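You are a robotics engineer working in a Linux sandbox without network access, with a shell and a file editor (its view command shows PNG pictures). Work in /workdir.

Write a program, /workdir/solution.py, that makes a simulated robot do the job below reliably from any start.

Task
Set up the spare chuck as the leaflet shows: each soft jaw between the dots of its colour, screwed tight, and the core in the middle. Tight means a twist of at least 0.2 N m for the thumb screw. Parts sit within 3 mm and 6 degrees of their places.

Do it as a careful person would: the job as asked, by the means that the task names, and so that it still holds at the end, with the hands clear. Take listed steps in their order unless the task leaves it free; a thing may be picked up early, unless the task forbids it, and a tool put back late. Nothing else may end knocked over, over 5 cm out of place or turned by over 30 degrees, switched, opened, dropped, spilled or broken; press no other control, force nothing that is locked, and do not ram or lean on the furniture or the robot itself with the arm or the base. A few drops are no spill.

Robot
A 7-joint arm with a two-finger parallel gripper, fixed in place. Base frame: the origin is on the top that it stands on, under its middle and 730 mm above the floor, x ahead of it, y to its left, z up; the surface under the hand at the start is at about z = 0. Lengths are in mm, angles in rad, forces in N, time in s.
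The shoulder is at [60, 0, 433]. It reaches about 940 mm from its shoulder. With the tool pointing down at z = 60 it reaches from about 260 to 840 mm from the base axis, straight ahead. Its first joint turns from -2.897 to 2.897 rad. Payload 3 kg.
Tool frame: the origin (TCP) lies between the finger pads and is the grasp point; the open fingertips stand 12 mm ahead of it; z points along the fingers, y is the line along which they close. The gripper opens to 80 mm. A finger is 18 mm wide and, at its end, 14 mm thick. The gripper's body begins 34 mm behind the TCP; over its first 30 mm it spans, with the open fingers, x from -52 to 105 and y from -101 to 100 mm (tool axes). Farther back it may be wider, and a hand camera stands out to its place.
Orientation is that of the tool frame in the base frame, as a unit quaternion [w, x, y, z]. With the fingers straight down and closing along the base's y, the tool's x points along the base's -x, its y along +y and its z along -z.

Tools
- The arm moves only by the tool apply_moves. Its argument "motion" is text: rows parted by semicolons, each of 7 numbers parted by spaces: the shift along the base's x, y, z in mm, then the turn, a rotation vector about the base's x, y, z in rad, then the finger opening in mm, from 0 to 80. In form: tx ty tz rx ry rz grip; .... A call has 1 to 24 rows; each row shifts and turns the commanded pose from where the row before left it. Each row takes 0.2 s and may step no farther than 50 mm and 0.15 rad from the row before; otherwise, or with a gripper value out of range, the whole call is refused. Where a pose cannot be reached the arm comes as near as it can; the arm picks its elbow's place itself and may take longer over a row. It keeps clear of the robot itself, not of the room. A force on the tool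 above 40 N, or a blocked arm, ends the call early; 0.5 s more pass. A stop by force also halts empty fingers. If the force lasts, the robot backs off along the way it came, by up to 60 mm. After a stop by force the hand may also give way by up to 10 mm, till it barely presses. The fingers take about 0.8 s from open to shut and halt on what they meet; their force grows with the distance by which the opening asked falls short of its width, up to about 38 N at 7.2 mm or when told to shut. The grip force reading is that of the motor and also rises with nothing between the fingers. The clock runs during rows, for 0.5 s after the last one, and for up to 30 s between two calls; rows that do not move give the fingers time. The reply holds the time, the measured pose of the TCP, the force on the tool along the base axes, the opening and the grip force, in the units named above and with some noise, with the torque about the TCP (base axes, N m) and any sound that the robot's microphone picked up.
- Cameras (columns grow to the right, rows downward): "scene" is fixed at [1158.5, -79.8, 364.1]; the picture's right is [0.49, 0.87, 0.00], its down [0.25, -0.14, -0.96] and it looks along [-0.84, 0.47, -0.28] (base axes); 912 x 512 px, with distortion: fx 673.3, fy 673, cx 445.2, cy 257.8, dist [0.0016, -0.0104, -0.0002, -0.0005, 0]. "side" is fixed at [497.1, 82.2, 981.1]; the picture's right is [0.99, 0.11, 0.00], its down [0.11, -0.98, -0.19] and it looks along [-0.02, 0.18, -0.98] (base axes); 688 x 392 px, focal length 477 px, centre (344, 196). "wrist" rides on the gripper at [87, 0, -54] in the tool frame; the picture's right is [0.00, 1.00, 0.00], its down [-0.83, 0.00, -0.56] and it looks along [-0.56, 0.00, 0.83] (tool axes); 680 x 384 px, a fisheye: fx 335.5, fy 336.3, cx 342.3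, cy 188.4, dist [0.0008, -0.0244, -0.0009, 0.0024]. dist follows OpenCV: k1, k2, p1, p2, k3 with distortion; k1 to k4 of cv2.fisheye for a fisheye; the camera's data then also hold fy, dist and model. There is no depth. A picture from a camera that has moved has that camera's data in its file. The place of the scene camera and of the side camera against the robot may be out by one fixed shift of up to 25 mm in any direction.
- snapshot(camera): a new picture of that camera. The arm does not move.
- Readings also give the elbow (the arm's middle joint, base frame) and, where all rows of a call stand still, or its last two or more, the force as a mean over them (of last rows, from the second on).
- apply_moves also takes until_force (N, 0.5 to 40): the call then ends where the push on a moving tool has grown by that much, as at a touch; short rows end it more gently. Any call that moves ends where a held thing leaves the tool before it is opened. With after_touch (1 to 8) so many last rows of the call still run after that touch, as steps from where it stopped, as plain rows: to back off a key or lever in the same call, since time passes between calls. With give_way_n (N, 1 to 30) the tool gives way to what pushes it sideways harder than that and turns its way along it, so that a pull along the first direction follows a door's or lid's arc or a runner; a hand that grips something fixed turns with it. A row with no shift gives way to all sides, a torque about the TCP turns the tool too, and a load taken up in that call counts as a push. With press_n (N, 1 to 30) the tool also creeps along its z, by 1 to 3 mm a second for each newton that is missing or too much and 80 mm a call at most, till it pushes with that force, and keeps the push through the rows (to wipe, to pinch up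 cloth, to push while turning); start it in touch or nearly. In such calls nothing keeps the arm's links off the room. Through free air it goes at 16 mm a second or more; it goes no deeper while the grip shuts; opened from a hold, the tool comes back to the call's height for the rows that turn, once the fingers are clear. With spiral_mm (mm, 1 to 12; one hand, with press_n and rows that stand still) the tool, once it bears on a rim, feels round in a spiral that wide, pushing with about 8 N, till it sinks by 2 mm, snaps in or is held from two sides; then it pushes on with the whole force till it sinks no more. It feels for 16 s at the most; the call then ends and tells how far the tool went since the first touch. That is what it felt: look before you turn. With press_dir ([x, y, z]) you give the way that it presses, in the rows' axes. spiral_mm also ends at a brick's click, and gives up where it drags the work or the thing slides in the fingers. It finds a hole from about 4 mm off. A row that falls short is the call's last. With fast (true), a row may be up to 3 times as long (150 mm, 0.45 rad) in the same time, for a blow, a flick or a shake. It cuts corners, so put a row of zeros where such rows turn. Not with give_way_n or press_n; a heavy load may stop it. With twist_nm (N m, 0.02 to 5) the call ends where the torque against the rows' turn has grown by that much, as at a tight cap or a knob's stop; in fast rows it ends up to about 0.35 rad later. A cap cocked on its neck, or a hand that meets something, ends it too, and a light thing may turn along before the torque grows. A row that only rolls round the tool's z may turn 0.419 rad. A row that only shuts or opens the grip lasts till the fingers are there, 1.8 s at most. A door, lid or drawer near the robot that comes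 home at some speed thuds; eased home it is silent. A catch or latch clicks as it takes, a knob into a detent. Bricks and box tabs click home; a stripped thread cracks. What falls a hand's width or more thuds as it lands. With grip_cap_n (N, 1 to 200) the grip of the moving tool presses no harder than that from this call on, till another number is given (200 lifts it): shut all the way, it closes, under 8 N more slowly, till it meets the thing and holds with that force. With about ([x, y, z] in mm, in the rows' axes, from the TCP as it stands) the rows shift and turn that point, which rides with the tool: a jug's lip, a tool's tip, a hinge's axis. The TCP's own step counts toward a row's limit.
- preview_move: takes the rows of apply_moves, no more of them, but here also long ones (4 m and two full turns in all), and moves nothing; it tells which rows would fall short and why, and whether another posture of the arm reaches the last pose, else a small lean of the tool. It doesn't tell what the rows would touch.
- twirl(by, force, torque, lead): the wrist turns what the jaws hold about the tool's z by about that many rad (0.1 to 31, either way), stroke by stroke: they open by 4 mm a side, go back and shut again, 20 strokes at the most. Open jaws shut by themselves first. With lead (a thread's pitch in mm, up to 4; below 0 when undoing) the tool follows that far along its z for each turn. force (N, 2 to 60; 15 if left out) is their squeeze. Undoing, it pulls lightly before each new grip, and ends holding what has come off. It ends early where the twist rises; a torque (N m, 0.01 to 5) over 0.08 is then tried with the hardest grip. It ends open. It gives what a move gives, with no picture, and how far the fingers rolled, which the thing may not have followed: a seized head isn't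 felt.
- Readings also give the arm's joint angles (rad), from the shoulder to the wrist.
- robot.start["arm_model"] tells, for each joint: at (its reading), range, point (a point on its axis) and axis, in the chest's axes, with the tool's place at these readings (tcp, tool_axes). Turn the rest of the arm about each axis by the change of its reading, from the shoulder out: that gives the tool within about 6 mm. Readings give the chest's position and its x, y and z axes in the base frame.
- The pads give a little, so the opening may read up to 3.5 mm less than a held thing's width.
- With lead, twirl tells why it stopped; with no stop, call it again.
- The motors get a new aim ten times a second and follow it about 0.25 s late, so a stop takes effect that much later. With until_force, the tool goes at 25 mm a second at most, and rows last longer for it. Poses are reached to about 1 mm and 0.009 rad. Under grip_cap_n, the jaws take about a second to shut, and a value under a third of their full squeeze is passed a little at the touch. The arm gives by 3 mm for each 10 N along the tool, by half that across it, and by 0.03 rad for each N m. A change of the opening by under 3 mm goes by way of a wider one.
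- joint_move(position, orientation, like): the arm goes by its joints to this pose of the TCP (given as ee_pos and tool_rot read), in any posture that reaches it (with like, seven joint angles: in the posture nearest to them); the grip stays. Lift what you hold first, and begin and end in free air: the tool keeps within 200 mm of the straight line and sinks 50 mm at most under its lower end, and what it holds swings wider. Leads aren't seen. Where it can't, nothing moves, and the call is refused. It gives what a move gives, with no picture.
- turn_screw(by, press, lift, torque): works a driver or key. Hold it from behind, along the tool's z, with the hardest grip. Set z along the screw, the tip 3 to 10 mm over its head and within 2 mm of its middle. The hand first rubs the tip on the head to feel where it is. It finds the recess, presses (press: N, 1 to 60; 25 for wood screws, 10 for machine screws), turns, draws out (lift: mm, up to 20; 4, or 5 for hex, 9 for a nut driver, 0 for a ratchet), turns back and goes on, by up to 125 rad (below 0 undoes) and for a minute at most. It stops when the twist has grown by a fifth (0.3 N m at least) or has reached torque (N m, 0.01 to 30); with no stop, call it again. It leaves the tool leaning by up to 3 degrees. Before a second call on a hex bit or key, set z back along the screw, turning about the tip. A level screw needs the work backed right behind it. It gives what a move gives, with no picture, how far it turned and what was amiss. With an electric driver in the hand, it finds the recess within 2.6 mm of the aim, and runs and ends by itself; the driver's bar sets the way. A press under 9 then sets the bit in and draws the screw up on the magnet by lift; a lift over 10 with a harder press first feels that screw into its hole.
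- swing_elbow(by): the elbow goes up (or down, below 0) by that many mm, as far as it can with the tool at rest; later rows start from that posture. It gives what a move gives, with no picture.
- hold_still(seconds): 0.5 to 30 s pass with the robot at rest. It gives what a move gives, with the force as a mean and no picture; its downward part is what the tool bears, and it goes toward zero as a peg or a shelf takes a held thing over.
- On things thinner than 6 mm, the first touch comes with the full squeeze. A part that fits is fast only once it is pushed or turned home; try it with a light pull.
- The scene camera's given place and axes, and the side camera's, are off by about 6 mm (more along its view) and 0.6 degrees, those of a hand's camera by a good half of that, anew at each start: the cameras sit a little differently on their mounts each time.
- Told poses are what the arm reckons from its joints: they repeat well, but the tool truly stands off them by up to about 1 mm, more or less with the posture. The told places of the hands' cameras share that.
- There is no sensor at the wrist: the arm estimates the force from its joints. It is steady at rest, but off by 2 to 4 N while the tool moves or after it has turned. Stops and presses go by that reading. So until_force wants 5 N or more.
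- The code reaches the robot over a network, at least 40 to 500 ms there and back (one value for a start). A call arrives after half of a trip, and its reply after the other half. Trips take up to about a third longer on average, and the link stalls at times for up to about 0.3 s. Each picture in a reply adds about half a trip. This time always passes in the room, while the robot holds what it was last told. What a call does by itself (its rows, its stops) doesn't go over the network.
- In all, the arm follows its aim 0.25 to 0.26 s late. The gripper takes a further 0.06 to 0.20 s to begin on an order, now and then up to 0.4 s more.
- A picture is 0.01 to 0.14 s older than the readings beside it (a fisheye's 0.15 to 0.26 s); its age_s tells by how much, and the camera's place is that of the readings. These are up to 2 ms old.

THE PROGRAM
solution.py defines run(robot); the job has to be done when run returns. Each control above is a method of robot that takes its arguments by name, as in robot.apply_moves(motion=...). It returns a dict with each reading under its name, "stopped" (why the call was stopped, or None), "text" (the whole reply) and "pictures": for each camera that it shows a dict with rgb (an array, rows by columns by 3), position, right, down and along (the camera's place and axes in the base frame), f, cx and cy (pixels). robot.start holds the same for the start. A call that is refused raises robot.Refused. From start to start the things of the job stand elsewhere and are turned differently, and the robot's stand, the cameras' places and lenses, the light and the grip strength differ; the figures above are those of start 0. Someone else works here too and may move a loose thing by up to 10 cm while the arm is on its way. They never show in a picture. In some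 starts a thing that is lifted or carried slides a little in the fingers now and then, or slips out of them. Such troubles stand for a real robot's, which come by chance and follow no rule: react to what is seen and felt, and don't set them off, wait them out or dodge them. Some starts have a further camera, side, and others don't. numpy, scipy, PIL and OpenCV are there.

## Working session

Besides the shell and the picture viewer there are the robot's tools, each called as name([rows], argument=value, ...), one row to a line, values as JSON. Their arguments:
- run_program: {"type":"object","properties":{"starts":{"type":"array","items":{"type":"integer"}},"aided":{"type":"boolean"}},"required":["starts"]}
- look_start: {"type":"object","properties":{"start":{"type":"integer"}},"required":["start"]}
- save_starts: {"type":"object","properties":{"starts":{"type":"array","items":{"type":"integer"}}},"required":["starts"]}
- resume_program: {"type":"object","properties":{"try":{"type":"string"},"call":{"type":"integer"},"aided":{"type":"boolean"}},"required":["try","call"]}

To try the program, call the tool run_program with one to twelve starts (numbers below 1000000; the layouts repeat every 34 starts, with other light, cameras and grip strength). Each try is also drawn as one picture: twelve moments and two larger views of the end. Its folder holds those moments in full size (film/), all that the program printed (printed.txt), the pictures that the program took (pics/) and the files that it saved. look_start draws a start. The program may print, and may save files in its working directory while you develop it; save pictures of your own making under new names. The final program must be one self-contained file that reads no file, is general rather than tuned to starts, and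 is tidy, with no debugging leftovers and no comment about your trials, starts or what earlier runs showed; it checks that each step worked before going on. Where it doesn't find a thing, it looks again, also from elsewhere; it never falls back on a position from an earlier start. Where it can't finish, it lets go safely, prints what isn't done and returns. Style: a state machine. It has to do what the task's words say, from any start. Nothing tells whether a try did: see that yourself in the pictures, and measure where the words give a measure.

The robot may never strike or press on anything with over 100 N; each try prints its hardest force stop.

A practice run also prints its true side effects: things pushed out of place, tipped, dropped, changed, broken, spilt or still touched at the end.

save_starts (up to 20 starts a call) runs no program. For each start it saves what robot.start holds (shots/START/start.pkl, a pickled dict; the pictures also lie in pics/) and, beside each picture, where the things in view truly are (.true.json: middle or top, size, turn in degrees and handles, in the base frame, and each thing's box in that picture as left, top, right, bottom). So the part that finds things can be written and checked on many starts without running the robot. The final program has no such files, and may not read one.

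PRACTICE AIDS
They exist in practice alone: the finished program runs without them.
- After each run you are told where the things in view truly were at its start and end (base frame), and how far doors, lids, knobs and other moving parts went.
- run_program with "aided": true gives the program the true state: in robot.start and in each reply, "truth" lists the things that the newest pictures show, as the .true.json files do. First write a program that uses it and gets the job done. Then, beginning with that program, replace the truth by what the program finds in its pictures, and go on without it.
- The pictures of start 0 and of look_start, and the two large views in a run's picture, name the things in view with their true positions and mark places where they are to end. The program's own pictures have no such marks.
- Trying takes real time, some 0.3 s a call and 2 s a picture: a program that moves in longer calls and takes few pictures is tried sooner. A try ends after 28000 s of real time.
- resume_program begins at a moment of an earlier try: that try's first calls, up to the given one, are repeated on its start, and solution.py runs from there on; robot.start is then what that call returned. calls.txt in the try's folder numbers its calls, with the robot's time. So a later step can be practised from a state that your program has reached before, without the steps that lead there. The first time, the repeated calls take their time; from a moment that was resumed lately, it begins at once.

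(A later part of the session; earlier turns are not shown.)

View /workdir/pics/m.png

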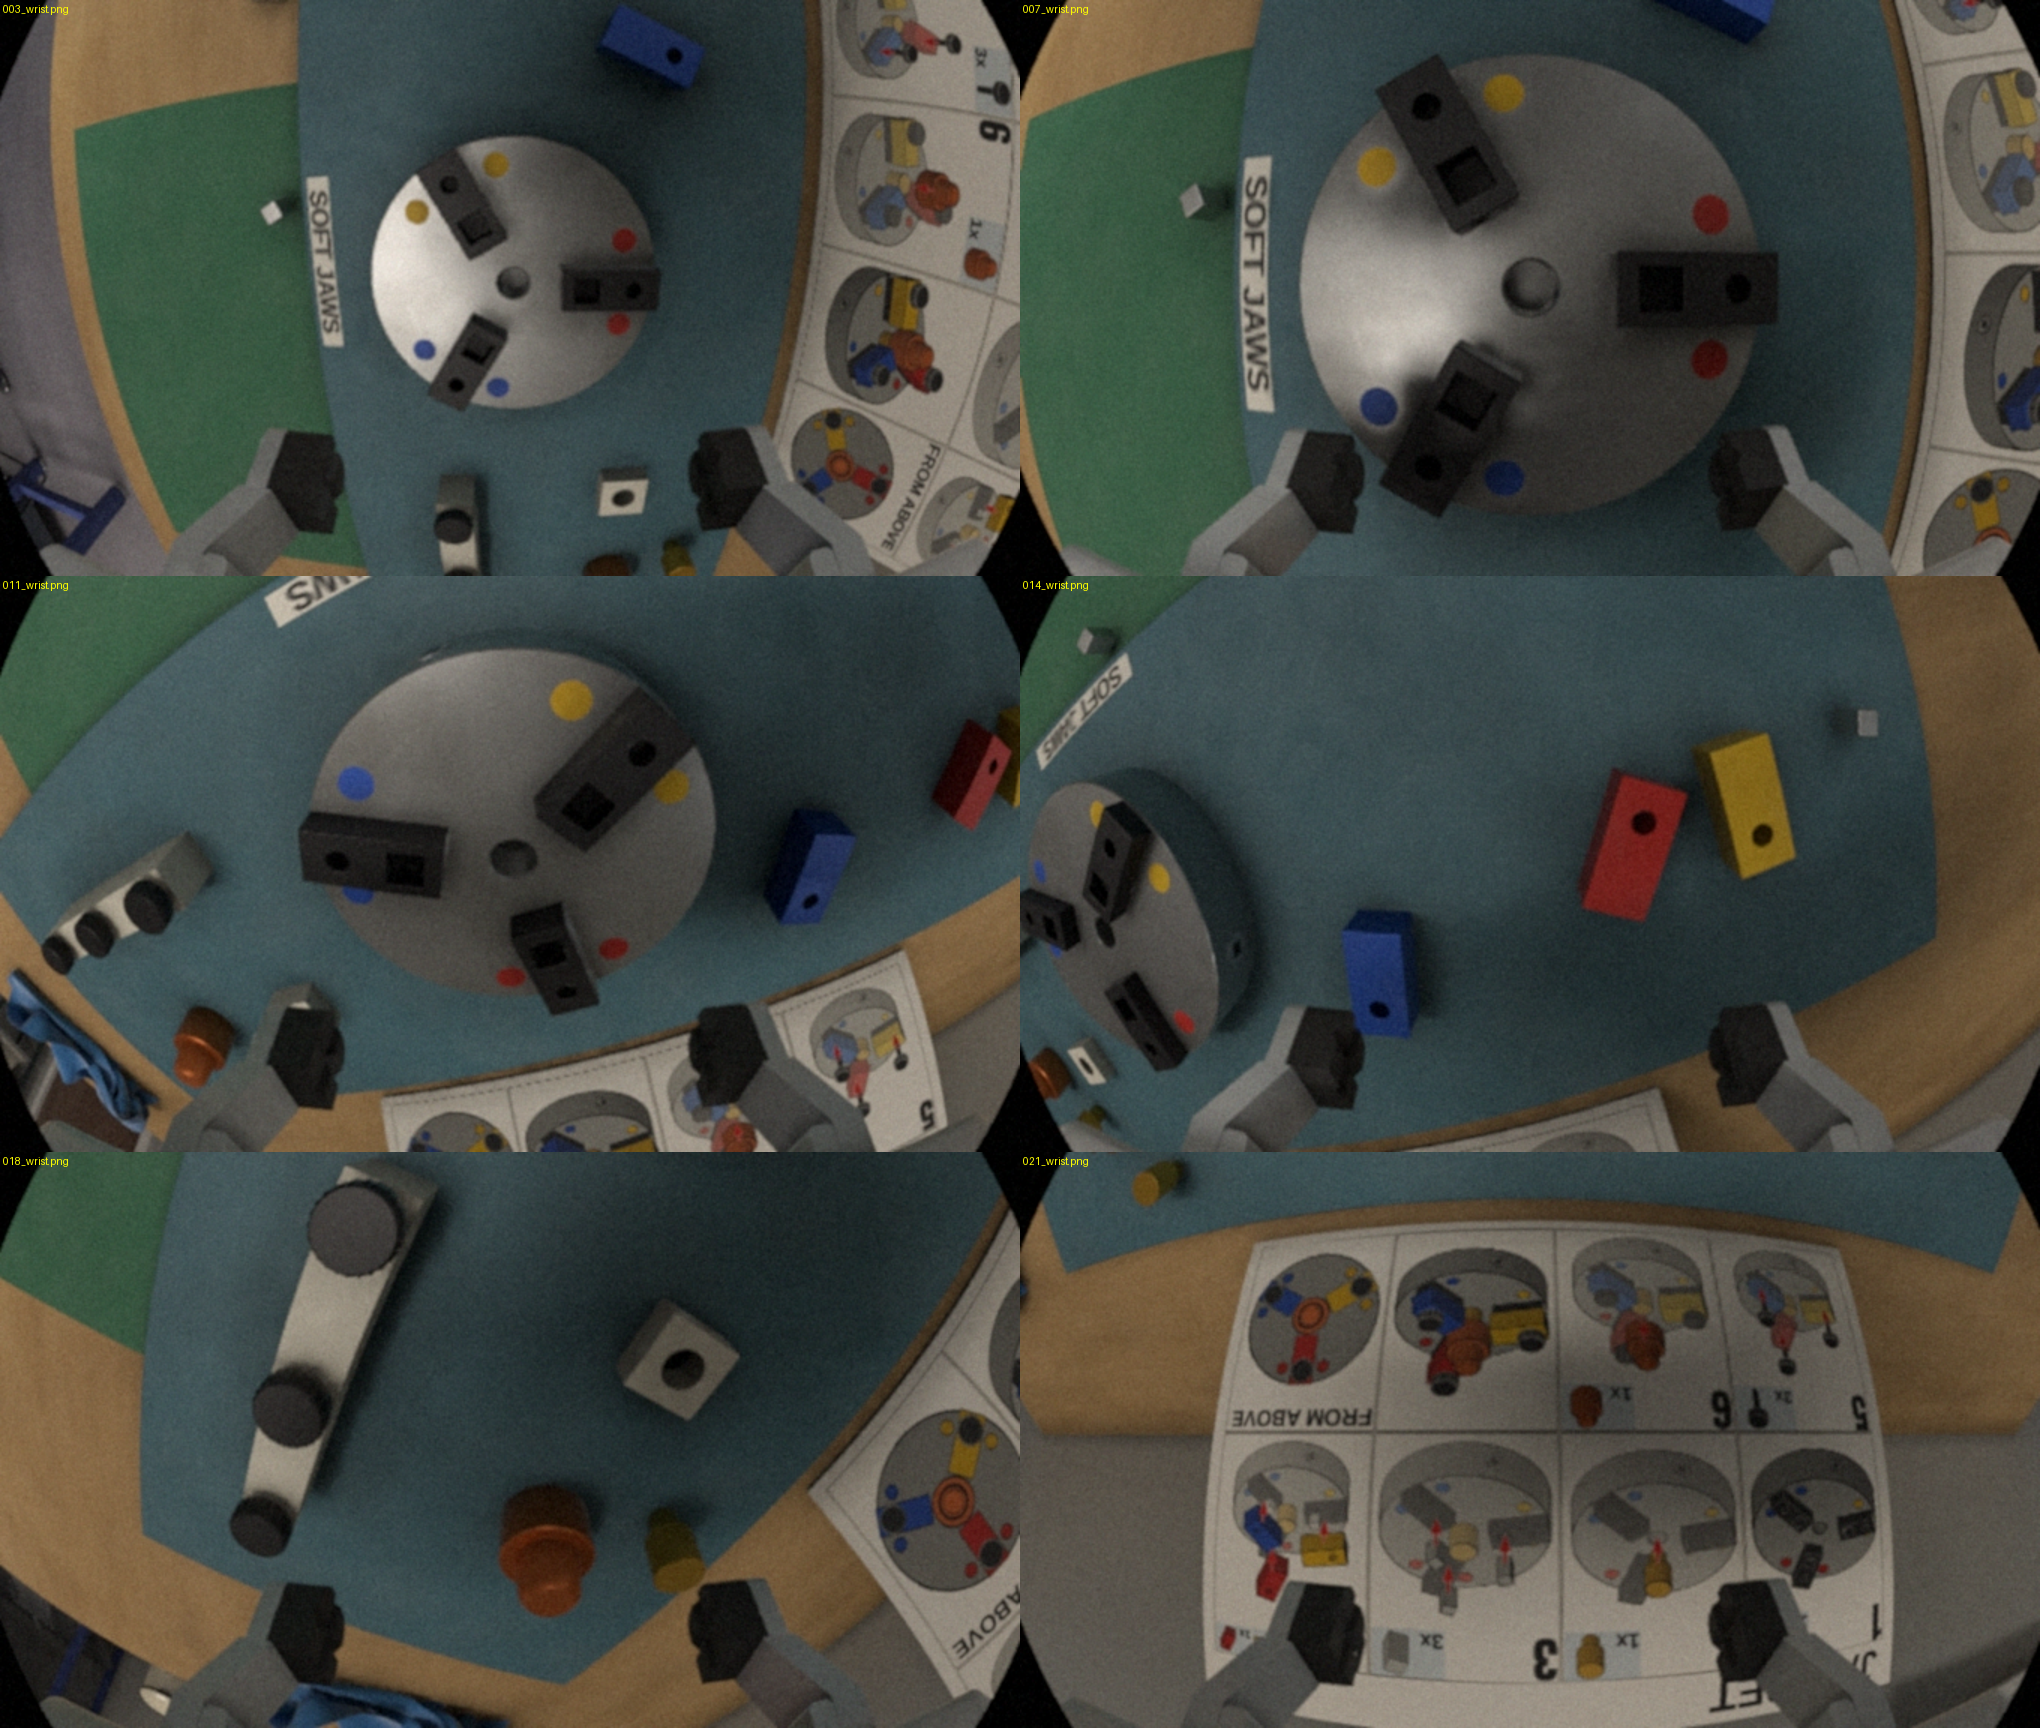

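```bash
cd /workdir; cat > chk.py <<'E'
import pickle,numpy as np
np.set_printoptions(precision=4,suppress=True,linewidth=200)
for s in [0,1,2,3,7,19,24,33,20]:
    st=pickle.load(open(f'shots/{s}/start.pkl','rb'))
    m=st['arm_model'];R=np.array(m['tool_axes']).T; p=np.array(m['tcp'])+[0,0,433]
    c=st['pictures']['wrist']
    print(s,R.T@(c['position']-np.array(st['ee_pos'])),R.T@c['along'],R.T@c['right'],c['f'],c['fy'],c['cx'],c['cy'],c['dist'],p-st['ee_pos'],st['chest position'],st['joint angles'])
E
python3 chk.py; python3 -c "
from PIL import Image
W=Image.new('RGB',(1800,1000))
for i,(s,b) in enumerate([(0,(30,0,380,330)),(1,None),(19,None),(22,None)]):
    im=Image.open(f'shots/{s}/pics/000_scene.png')
    W.paste(im.resize((900,500)),((i%2)*900,(i//2)*500))
W.save('pics/m.png')"
```

```text
0 [ 86.5374   0.2774 -53.2395] [-0.5621  0.0013  0.8271] [ 0.0007  1.     -0.001 ] 335.5 336.3 342.3 188.4 [ 0.0008 -0.0244 -0.0009  0.0024] [0.  0.1 0.2] [-0.2, -0.1, 433.0] [0.119, -0.059, 0.042, 2.601, 0.005, 0.6, 0.157]
1 [ 86.3588  -0.194  -53.3055] [-0.563   0.0016  0.8265] [ 0.0016  1.     -0.0008] 335.5 336.3 342.3 188.4 [ 0.0008 -0.0244 -0.0009  0.0024] [ 0.1 -0.1  0. ] [0.1, -0.1, 432.9] [1.082, -0.365, 0.641, 2.697, 0.314, 0.764, 1.461]
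2 [ 86.8998   0.3521 -53.1   ] [-0.5618  0.0011  0.8272] [-0.0002  1.     -0.0015] 335.5 336.3 342.3 188.4 [ 0.0008 -0.0244 -0.0009  0.0024] [-0.2  0.  -0.1] [-0.1, 0.0, 433.1] [0.099, 0.096, 0.01, 2.41, -0.002, 0.635, 0.11]
3 [ 85.3181   0.288  -51.3366] [-0.5626 -0.003   0.8267] [-0.0013  1.      0.0026] 335.5 336.3 342.3 188.4 [ 0.0008 -0.0244 -0.0009  0.0024] [0.1 0.3 0.1] [-0.1, -0.1, 433.1] [0.141, -0.047, 0.03, 2.386, 0.002, 0.803, 0.171]
7 [ 86.5947  -0.114  -53.2086] [-0.5618  0.0001  0.8274] [0.0007 1.     0.0004] 335.5 336.3 342.3 188.4 [ 0.0008 -0.0244 -0.0009  0.0024] [-0.1  0.   0.1] [0.0, 0.0, 433.1] [1.473, 0.171, 0.0, 2.267, 0.0, 0.705, 1.473]
19 [ 86.7947   0.102  -53.2087] [-0.5634 -0.001   0.8263] [-0.0011  1.      0.0005] 335.5 336.3 342.3 188.4 [ 0.0008 -0.0244 -0.0009  0.0024] [-0.1  0.1  0. ] [0.1, 0.0, 432.9] [0.637, -0.236, 0.031, 2.531, 0.01, 0.846, 0.66]
24 [ 86.9002  -0.0335 -53.1999] [-0.5616 -0.0003  0.8274] [-0.0001  1.      0.0005] 335.5 336.3 342.3 188.4 [ 0.0008 -0.0244 -0.0009  0.0024] [0.1 0.2 0. ] [-0.1, 0.1, 433.0] [-0.752, -0.002, -0.017, 2.466, -0.002, 0.677, -0.77]
33 [ 86.4947  -0.0885 -53.2086] [-0.5624  0.0011  0.827 ] [ 0.0015  1.     -0.0002] 335.5 336.3 342.3 188.4 [ 0.0008 -0.0244 -0.0009  0.0024] [-0.1  0.3  0. ] [0.1, -0.1, 433.0] [-0.379, -0.086, -0.021, 2.623, -0.003, 0.604, -0.396]
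20 [ 86.7052  -0.3724 -52.9561] [-0.5634 -0.0006  0.8262] [-0.0007  1.      0.0002] 335.5 336.3 342.3 188.4 [ 0.0008 -0.0244 -0.0009  0.0024] [ 0.  -0.2 -0.1] [-0.1, -0.2, 433.2] [0.143, -0.316, -0.604, 2.536, -0.23, 0.88, -0.29]
```

View /workdir/pics/m.png

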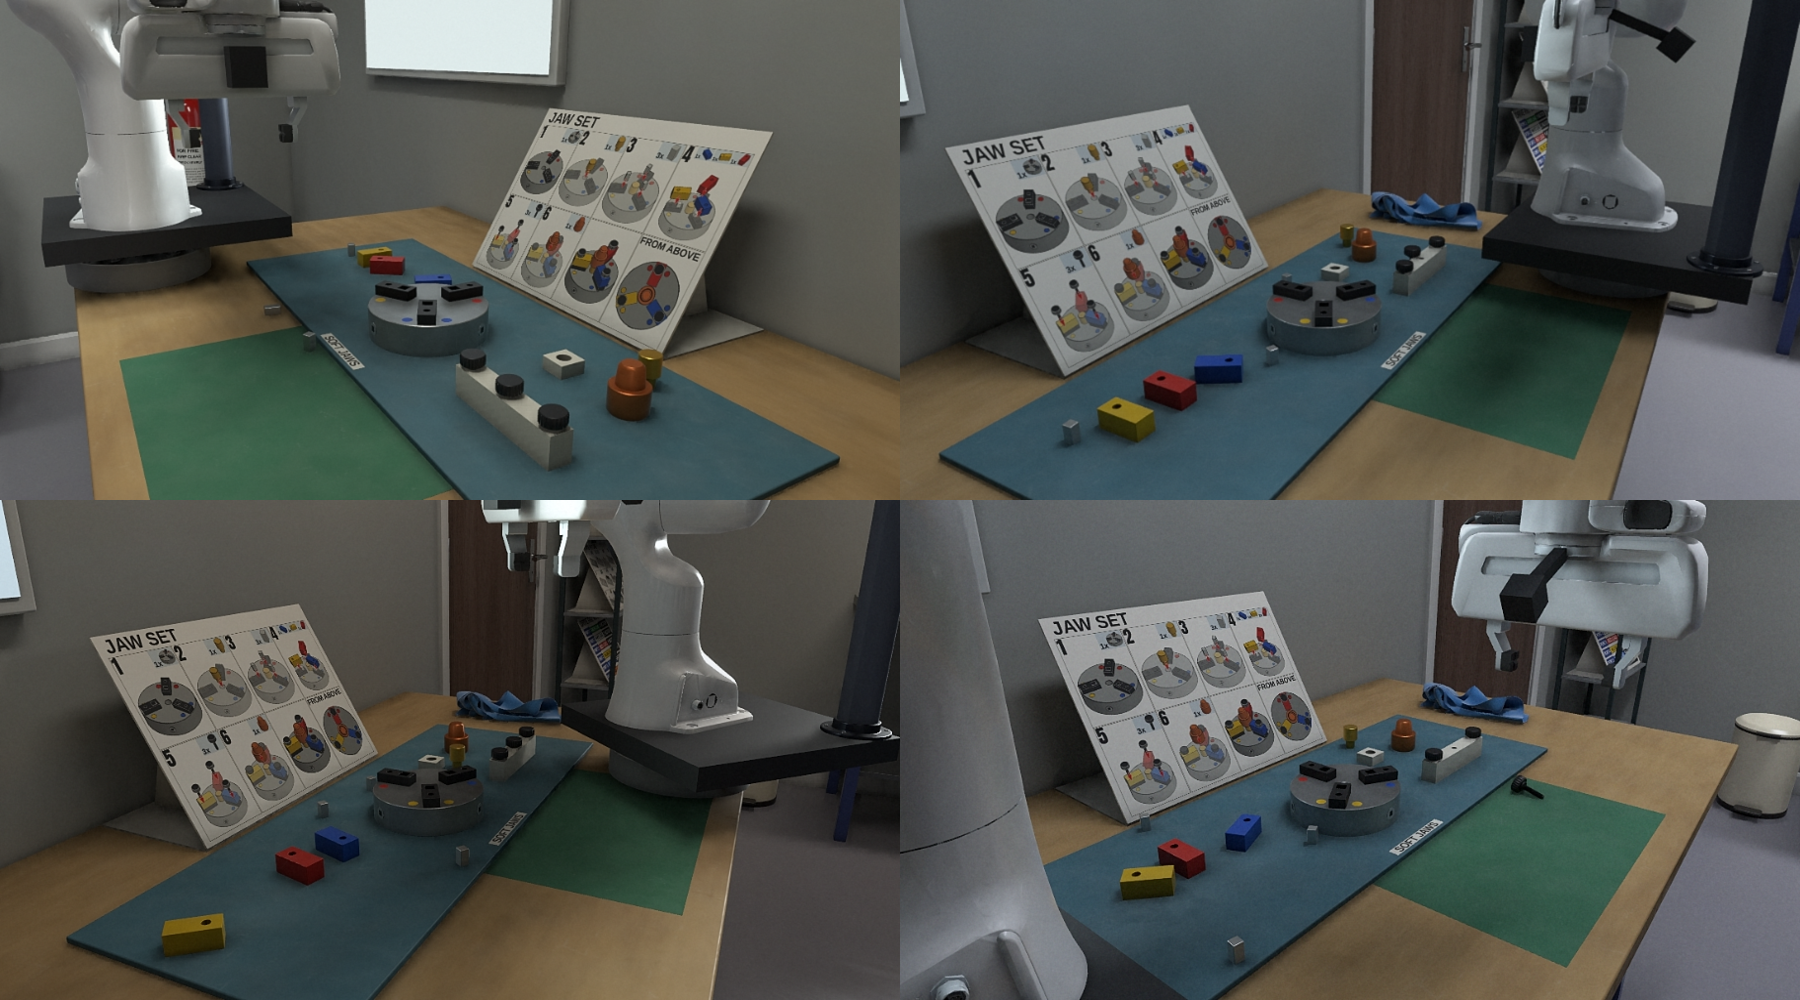

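```bash
cd /workdir; cat > chk.py <<'E'
import pickle,numpy as np
from scipy.spatial.transform import Rotation as Rot
np.set_printoptions(precision=4,suppress=True,linewidth=200)
def fk(m,q):
    R=np.eye(3);t=np.zeros(3)
    for p,a,q0,qi in zip(m['point'],m['axis'],m['at'],q):
        a=np.array(a)/np.linalg.norm(a);Ri=Rot.from_rotvec(a*(qi-q0)).as_matrix(); ti=p-Ri@p
        t=R@ti+t;R=R@Ri
    return R@m['tcp']+t+[0,0,433],R@np.array(m['tool_axes']).T
A=[]
for s in range(34):
    st=pickle.load(open(f'shots/{s}/start.pkl','rb'))
    m=st['arm_model'];R=np.array(m['tool_axes']).T; p=np.array(m['tcp'])+[0,0,433]
    c=st['pictures']['wrist']
    A.append(np.r_[R.T@(c['position']-p),R.T@c['along'],R.T@c['right'],c['f'],c['cx']])
A=np.array(A);print(np.median(A,0),A.std(0)); print(A[:,:3].round(1).T)
m=pickle.load(open('shots/0/start.pkl','rb'))['arm_model']
p,R=fk(m,np.zeros(7));print(p,R)
for k in range(7):
    q=np.zeros(7)
    mm=dict(m);mm['point']=m['point'][:k];
    R=np.eye(3);t=np.zeros(3)
    for pp,a,q0 in list(zip(m['point'],m['axis'],m['at']))[:k]:
        a=np.array(a)/np.linalg.norm(a);Ri=Rot.from_rotvec(a*(-q0)).as_matrix(); ti=pp-Ri@pp
        t=R@ti+t;R=R@Ri
    print(k,R@m['point'][k]+t,R@m['axis'][k])
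Q=[[0.335, 0.314, 0.244, 2.225, 0.117, 0.871, 0.49],[0.295, 0.791, 0.213, 1.784, 0.124, 1.108, 0.398],[0.26, 0.435, 0.288, 2.393, -0.361, 0.354, -0.335]]
for i,q in enumerate(Q):
    p,R=fk(m,q);c=pickle.load(open(f'runs/003_start0/snap{i}.pkl','rb'))['pictures']['wrist']
    print(p,R.T@(c['position']-p),R.T@c['along'],c['age_s'])
E
python3 chk.py
```

```text
[ 86.6107  -0.0853 -53.1507  -0.5622  -0.0003   0.827   -0.0002   1.       0.0001 335.5    342.3   ] [0.428  0.2433 0.3835 0.0007 0.001  0.0005 0.0009 0.     0.0009 0.     0.    ]
[[ 86.5  86.5  86.7  85.4  86.6  86.6  86.6  86.5  86.5  86.1  86.6  86.9  86.8  86.8  86.8  86.3  86.5  86.8  86.8  86.7  86.7  86.6  86.4  87.2  87.   86.2  86.3  86.2  88.2  86.8  86.2  86.1
   87.1  86.4]
 [  0.2  -0.1   0.4  -0.    0.1   0.2  -0.4  -0.1   0.3  -0.1  -0.1  -0.    0.1  -0.   -0.2   0.3  -0.4  -0.2   0.4   0.   -0.2  -0.2   0.2   0.2  -0.2  -0.3  -0.1  -0.4  -0.4  -0.1   0.3  -0.
   -0.4  -0.4]
 [-53.  -53.3 -53.2 -51.2 -53.2 -53.3 -52.9 -53.1 -53.1 -53.2 -53.3 -53.4 -53.1 -53.1 -53.1 -53.2 -53.1 -53.1 -53.1 -53.2 -53.1 -53.1 -53.1 -53.2 -53.2 -53.2 -53.3 -53.2 -52.  -52.9 -53.  -53.2
  -53.2 -53.2]]
[ -28.0741    0.0555 1339.9035] [[ 1.      0.0001 -0.    ]
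 [-0.0001  1.      0.    ]
 [ 0.     -0.      1.    ]]
0 [60.  0.  0.] [0. 0. 1.]
1 [60.  0.  0.] [0. 1. 0.]
2 [ 60.0026   0.0021 316.0496] [-0.0001 -0.      1.    ]
3 [142.5069   0.0421 315.9897] [ 0.  1. -0.]
4 [ 59.9536   0.0477 699.9689] [-0.0001  0.      1.    ]
5 [ 59.9536   0.0477 699.9689] [-0.  1. -0.]
6 [-28.0004   0.0413 806.9035] [-0.  0.  1.]
[461.8209 288.9601 221.8026] [ 86.7841   0.6464 -53.0479] [-0.5622  0.0009  0.8269] 0.226
[510.7825 290.5926 107.2943] [ 86.1544   0.5642 -53.5582] [-0.5629  0.0019  0.8265] 0.255
[464.1102 277.2609 144.7286] [ 86.3903  -0.5979 -53.2936] [-0.5627  0.0004  0.8267] 0.243
```

```bash
cd /workdir; cat > exlib.py <<'E'
import numpy as np, pickle
from scipy.spatial.transform import Rotation as Rot
np.set_printoptions(precision=2,suppress=True,linewidth=200)
def q2R(q): return Rot.from_quat([q[1],q[2],q[3],q[0]]).as_matrix()
def toolR(yaw,pitch=0):
    R0=np.array([[-1,0,0],[0,1,0],[0,0,-1.]])
    return Rot.from_euler('z',yaw).as_matrix()@R0@Rot.from_euler('y',pitch).as_matrix()
class A:
    def __init__(s,r): s.r=r; s.up(r.start); s.g=80 if r.start['width']>70 else 0; s.n=0
    def up(s,o,tag=None):
        s.last=o; s.p=np.array(o['ee_pos']); s.R=q2R(o['tool_rot'])
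        if tag is not None:
            ex={k:v for k,v in o.items() if k not in ('text','time','ee_pos','tool_rot','force','torque','width','grasp_force','joint angles','elbow','chest position','chest axes','truth','pictures',"joints allow a turn about the tool's z of") and v is not None}
            print(tag,o['time'],s.p,'F',o['force'],'T',o['torque'],'w',o['width'],o['grasp_force'],ex)
        return o
    def rows(s,rows,tag='',**k):
        rows=[' '.join('%.5f'%v for v in r) for r in rows]
        for i in range(0,len(rows),24):
            o=s.up(s.r.apply_moves(motion=';'.join(rows[i:i+24]),**k),tag)
            if o['stopped']: break
        return o
    def go(s,p,R=None,step=45,tag=None,**k):
        if R is None: R=s.R
        p=np.array(p,float); rv=Rot.from_matrix(R@s.R.T).as_rotvec(); d=p-s.p
        n=int(max(np.linalg.norm(d)/step,np.linalg.norm(rv)/0.14))+1
        return s.rows([list(d/n)+list(rv/n)+[s.g]]*n,tag=tag,**k)
    def fine(s,p,R,tag='fine'):
        s.go(p,R); s.go(p,R); s.go(p,R,tag=tag)
    def grip(s,g,**k):
        s.g=g; return s.rows([[0]*6+[g]],tag='grip',**k)
    def snap(s,cam='wrist'):
        o=s.r.snapshot(camera=cam); o['last']=s.last; pickle.dump(o,open(f'snap{s.n}.pkl','wb')); s.n+=1; return o
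    def look(s,t,d,yaw,pitch):
        R=toolR(yaw,pitch); along=R@np.array([-.56,0,.83])
        s.go(np.array(t)-d*along-R@np.array([87,0,-54.]),R); s.r.hold_still(seconds=.5); s.snap()
E
cat exlib.py > solution.py; cat >> solution.py <<'E'
def run(robot):
    a=A(robot)
    c=[470,290,50]
    a.look(c,170,0,0.59)
    for i in range(4): a.rows([[.3,0,0,0,0,0,80]],tag='x+.3')
    for i in range(4): a.rows([[-.3,0,0,0,0,0,80]],tag='x-.3')
    for i in range(3): a.rows([[0,0,0,0,0,0,80]],tag='0')
    a.look(c,170,-1.0,0.4)
    a.look(c,220,0.6,0.0)
    a.look(c,170,1.6,0.59)
    a.look(c,200,2.6,0.2)
    a.look(c,160,3.3,0.5)
    a.look([470,330,50],200,2.2,0.5)
    a.go([560,200,200],toolR(1.0))
    # depth stop
    R=toolR(0.58,-0.0)
    a.go([714,424,120],toolR(1.0)); a.go([714,424,38],toolR(1.0),tag='stop'); a.snap(); a.grip(0); a.go([714,424,100],tag='lift'); a.snap()
    a.go([700,150,200],toolR(0.0),tag='show'); a.snap(); a.snap('scene')
    a.go([714,424,100],toolR(1.0)); a.go([714,424,38.5],tag='down'); a.grip(80); a.go([714,424,120])
    # screw
    a.go([640,250,120],toolR(0.0)); a.fine([640,250,53],toolR(0.0)); a.snap(); a.grip(0); a.go([640,250,120],tag='lift'); a.snap()
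    a.go([700,150,200],toolR(0.0),tag='show'); a.snap(); a.snap('scene')
    a.go([640,250,100]); a.fine([640,250,92],toolR(0)); a.go([640,250,53],until_force=6,tag='in'); a.grip(80); a.go([640,250,150])
    # blue jaw
    R=toolR(np.radians(67))
    a.go([343,366,150],R); a.fine([343,366,24],R); a.snap(); a.grip(0); a.go([343,366,150],tag='lift'); a.snap()
    a.go([500,150,250],toolR(0)); a.go([780,80,260],toolR(-0.4,-1.3),tag='show'); a.snap('scene'); a.snap()
    a.go([500,150,250],toolR(0)); a.go([343,366,150],R); a.go([343,366,24.5],R); a.grip(80); a.go([343,366,150])
    # core
    R=toolR(0.5)
    a.go([500,200,200],R); a.go([740,370,130],R); a.fine([740,370,48],R); a.snap(); a.grip(0); a.go([740,370,130],tag='lift'); a.snap()
    a.go([600,150,250],toolR(0)); a.snap('scene'); a.go([780,80,260],toolR(-0.4,-1.3),tag='show'); a.snap('scene'); a.snap()
    a.go([600,150,250],toolR(0)); a.go([740,370,130],R); a.go([740,370,48.5],R); a.grip(80); a.go([740,370,130])
E
```

```text
(no output)
```

run_program(starts=[0])

```text
start 0: the program ran to its end; ended at 121 s after 100 calls; force stops 2, the hardest at 40 N; side effects: none; picture: runs/004_start0/film.png
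truly, at the start (base frame, mm): depth stop middle [714.0, 424.0, 28.0], turned 119.0 degrees; tenon block middle [434.0, 145.0, 11.0], turned -151.0 degrees; red soft jaw middle [222.0, 347.0, 20.0], turned -126.0 degrees; tenon block middle [105.0, 332.0, 19.0], turned -16.0 degrees; yellow soft jaw middle [170.0, 348.0, 20.0], turned 90.0 degrees; tenon block middle [294.0, 138.0, 6.0], turned -10.0 degrees; blue soft jaw middle [343.0, 366.0, 20.0], turned 67.0 degrees; round mould core middle [740.0, 370.0, 35.0], turned 0.0 degrees; thumb screw middle [640.0, 250.0, 33.0], turned 0.0 degrees; thumb screw middle [705.0, 250.0, 33.0], turned 0.0 degrees; thumb screw middle [770.0, 250.0, 33.0], turned 0.0 degrees; spare chuck middle [470.0, 290.0, 35.0], turned 0.0 degrees; chuck kit board middle [470.0, 320.0, 21.0], turned 0.0 degrees
truly, at the end (base frame, mm): depth stop middle [711.0, 429.0, 28.0], turned 119.0 degrees; tenon block middle [434.0, 145.0, 11.0], turned -151.0 degrees; red soft jaw middle [222.0, 347.0, 20.0], turned -126.0 degrees; tenon block middle [105.0, 332.0, 19.0], turned -16.0 degrees; yellow soft jaw middle [170.0, 348.0, 20.0], turned 90.0 degrees; tenon block middle [294.0, 138.0, 6.0], turned -10.0 degrees; blue soft jaw middle [343.0, 366.0, 20.0], turned 67.0 degrees; round mould core middle [790.0, 123.0, 21.0], turned 85.0 degrees; thumb screw middle [639.0, 250.0, 33.0], turned -1.0 degrees; thumb screw middle [705.0, 250.0, 33.0], turned 0.0 degrees; thumb screw middle [770.0, 250.0, 33.0], turned 0.0 degrees; chuck kit board middle [470.0, 320.0, 21.0], turned 0.0 degrees; lens cloth middle [1012.0, 393.0, 20.0], its own corners [[982.0, 482.0, 1.0], [1030.0, 399.0, 1.0], [1024.0, 256.0, 1.0], [977.0, 382.0, 31.0]],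 16% lying open; spare chuck middle [470.0, 290.0, 35.0], turned 0.0 degrees; chuck leaflet middle [455.0, 592.0, 133.0], turned 0.0 degrees
 F [-0.4, 0.5, -0.5] T [0.03, 0.27, -0.04] w 79.4 0.1 {'mean force': [-0.68, 0.39, -1.18]}
fine 57.1 [639.7 249.8  52.7] F [0.8, -2.3, 0.3] T [0.38, 0.08, 0.05] w 79.4 0.1 {}
grip 58.5 [639.6 249.7  52.5] F [0.8, -3.5, 1.1] T [0.28, 0.33, 0.06] w 25.1 38.0 {'mean force': [1.13, -2.45, 0.81]}
lift 59.5 [640.5 250.6 121. ] F [1.5, -1.3, -0.8] T [0.26, 0.24, -0.18] w 24.3 37.9 {}
show 61.0 [699.6 150.1 199.9] F [1.2, -0.8, -0.9] T [0.02, 0.22, -0.01] w 24.3 38.4 {}
fine 64.9 [640.5 250.2  91.2] F [1.6, -1.3, 0.4] T [0.12, 0.12, 0.0] w 24.3 38.0 {}
in 67.2 [639.3 250.   54.4] F [0.2, 0.1, 3.2] T [-0.03, 0.09, -0.03] w 24.3 38.4 {}
grip 68.5 [639.1 249.6  53.9] F [-1.1, 0.0, -0.6] T [0.03, 0.01, -0.02] w 79.8 0.1 {'mean force': [-0.29, 0.35, 0.65]}
fine 74.9 [343.3 365.8  24.5] F [-4.0, 1.2, -1.2] T [0.0, 0.04, -0.06] w 79.8 0.1 {}
grip 76.4 [343.1 365.9  24.3] F [-4.3, 1.4, -1.6] T [-0.03, -0.03, -0.08] w 25.8 38.0 {'mean force': [-4.03, 1.37, -1.57]}
lift 77.6 [342.8 365.8 149.3] F [-3.1, 1.6, -3.6] T [-0.07, 0.15, -0.07] w 25.8 38.1 {}
show 84.5 [780.4  77.4 258.8] F [0.4, 1.8, -1.0] T [0.18, 0.22, -0.23] w 25.8 37.9 {}
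grip 93.9 [343.1 366.   25.3] F [-2.4, 1.2, -1.1] T [-0.04, 0.26, -0.03] w 80.2 0.0 {'mean force': [-2.9, 1.49, -1.27]}
fine 102.7 [743.5 370.3  58.3] F [-2.2, -0.1, 1.9] T [0.12, 0.15, -0.01] w 79.8 0.0 {'stopped': 'stopped in row 1: the force on the tool passed its limit at 40 N (the readings are from after the stop); the commanded pose is now the measured one', 'stops so far': '2, the hardest at 40 N', 'stopped in row 1': 'the force on the tool passed its limit at 40 N (the readings are from after the stop); the commanded pose is now the measured one'}
grip 104.0 [743.7 371.   58.2] F [0.2, 1.3, -2.2] T [0.13, 0.19, -0.06] w 27.7 37.9 {'mean force': [-0.94, 0.64, -1.24], 'stops so far': '2, the hardest at 40 N'}
lift 105.1 [739.6 369.6 128.8] F [-1.9, 0.5, -6.3] T [-0.01, -0.07, -0.11] w 27.7 38.2 {'stops so far': '2, the hardest at 40 N'}
show 110.1 [763.7  89.6 263.1] F [0.3, 0.9, -0.6] T [0.09, 0.13, -0.03] w 0.0 29.1 {'stopped': 'stopped in row 10: the held thing left the tool; the commanded pose is now the measured one', 'heard': 'thud', 'stops so far': '2, the hardest at 40 N', 'stopped in row 10': 'the held thing left the tool; the commanded pose is now the measured one'}
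grip 119.4 [739.2 370.5  47.8] F [-1.2, 1.5, -1.2] T [-0.1, 0.05, -0.06] w 79.8 0.0 {'mean force': [-1.36, 1.28, -0.84], 'stops so far': '2, the hardest at 40 N'}
```

```bash
cd /workdir; head -18 runs/004_start0/printed.txt | cut -c1-120; ls runs/004_start0/pics/*.png | tr '\n' ' '; python3 - <<'E'
import pickle
from PIL import Image
W=Image.new('RGB',(2040,1536));k=0;j=0
S=[]
for i in range(40):
    try:o=pickle.load(open(f'runs/004_start0/snap{i}.pkl','rb'))
    except:break
    for c,p in o['pictures'].items():
        if c=='wrist' and i>=7: W.paste(Image.fromarray(p['rgb']),((k%3)*680,(k//3)*384));k+=1;print(i)
        if c=='scene': S.append(p['rgb'])
W.save('pics/m.png')
W=Image.new('RGB',(1824,1536))
for k,s in enumerate(S): W.paste(Image.fromarray(s),((k%2)*912,(k//2)*512))
W.save('pics/m2.png')
E
```

```text
x+.3 5.2 [511.2 290.  127. ] F [1.0, -1.8, 0.5] T [0.2, 0.03, -0.21] w 80.2 0.0 {}
x+.3 6.0 [511.4 290.  127.2] F [0.8, -1.7, 0.5] T [0.18, 0.02, -0.23] w 80.2 0.0 {}
x+.3 6.8 [511.8 290.4 127.2] F [0.5, -1.1, 1.6] T [0.1, -0.13, -0.21] w 80.2 0.1 {}
x+.3 7.5 [511.7 290.3 127.2] F [0.8, -0.9, 1.4] T [0.09, -0.09, -0.2] w 80.2 0.0 {}
x-.3 8.3 [511.7 290.3 127.1] F [1.3, -0.5, 1.7] T [0.06, -0.07, -0.16] w 80.2 0.0 {}
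x-.3 9.1 [511.7 290.3 127.2] F [1.4, -0.4, 1.7] T [0.05, -0.05, -0.17] w 80.2 0.1 {}
x-.3 9.9 [511.7 290.3 127.2] F [1.7, -0.3, 1.5] T [0.04, -0.03, -0.17] w 80.2 0.0 {}
x-.3 10.7 [511.7 290.3 127.1] F [1.7, -0.4, 1.6] T [0.04, -0.02, -0.18] w 80.2 0.1 {}
0 11.4 [511.7 290.3 127.1] F [1.8, -0.3, 1.7] T [0.06, -0.01, -0.18] w 80.2 0.1 {'mean force': [1.65, -0.38, 1.72]}
0 12.2 [511.7 290.3 127.1] F [1.5, -0.6, 2.1] T [0.08, -0.05, -0.19] w 80.2 0.0 {'mean force': [1.51, -0.41, 1.9]}
0 12.9 [511.7 290.3 127.1] F [1.7, -0.9, 1.8] T [0.11, -0.03, -0.2] w 80.2 0.0 {'mean force': [1.55, -0.63, 1.75]}
stop 39.6 [713.4 424.   36.6] F [-0.1, 0.1, -1.2] T [0.03, 0.42, 0.05] w 80.2 0.0 {}
grip 41.1 [713.8 424.1  37. ] F [-0.8, -0.1, -0.2] T [0.04, 0.33, 0.04] w 24.3 38.1 {'mean force': [-0.57, -0.07, -0.61]
lift 42.3 [713.9 423.5  99.9] F [-0.4, 0.1, -2.4] T [0.04, 0.45, -0.03] w 24.3 38.3 {}
show 45.3 [700.8 150.3 200.9] F [0.5, -0.7, -1.2] T [0.1, 0.06, -0.13] w 24.3 38.2 {}
down 49.9 [714.  423.5  38. ] F [-1.4, -0.6, -2.0] T [0.18, 0.19, 0.09] w 24.3 37.9 {}
grip 51.3 [714.5 423.7  38.1] F [-0.4, 0.5, -0.5] T [0.03, 0.27, -0.04] w 79.4 0.1 {'mean force': [-0.68, 0.39, -1.18]}
fine 57.1 [639.7 249.8  52.7] F [0.8, -2.3, 0.3] T [0.38, 0.08, 0.05] w 79.4 0.1 {}
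runs/004_start0/pics/000_scene.png runs/004_start0/pics/000_side.png runs/004_start0/pics/000_wrist.png runs/004_start0/pics/003_wrist.png runs/004_start0/pics/020_wrist.png runs/004_start0/pics/023_wrist.png runs/004_start0/pics/027_wrist.png runs/004_start0/pics/030_wrist.png runs/004_start0/pics/034_wrist.png runs/004_start0/pics/037_wrist.png runs/004_start0/pics/042_wrist.png runs/004_start0/pics/046_wrist.png runs/004_start0/pics/048_wrist.png runs/004_start0/pics/049_scene.png runs/004_start0/pics/060_wrist.png runs/004_start0/pics/063_wrist.png runs/004_start0/pics/065_wrist.png runs/004_start0/pics/066_scene.png runs/004_start0/pics/080_wrist.png runs/004_start0/pics/083_wrist.png runs/004_start0/pics/087_scene.png runs/004_start0/pics/088_wrist.png runs/004_start0/pics/101_wrist.png runs/004_start0/pics/105_wrist.png runs/004_start0/pics/107_scene.png runs/004_start0/pics/109_scene.png runs/004_start0/pics/110_wrist.png 7
8
9
11
12
13
15
16
18
19
20
23
```

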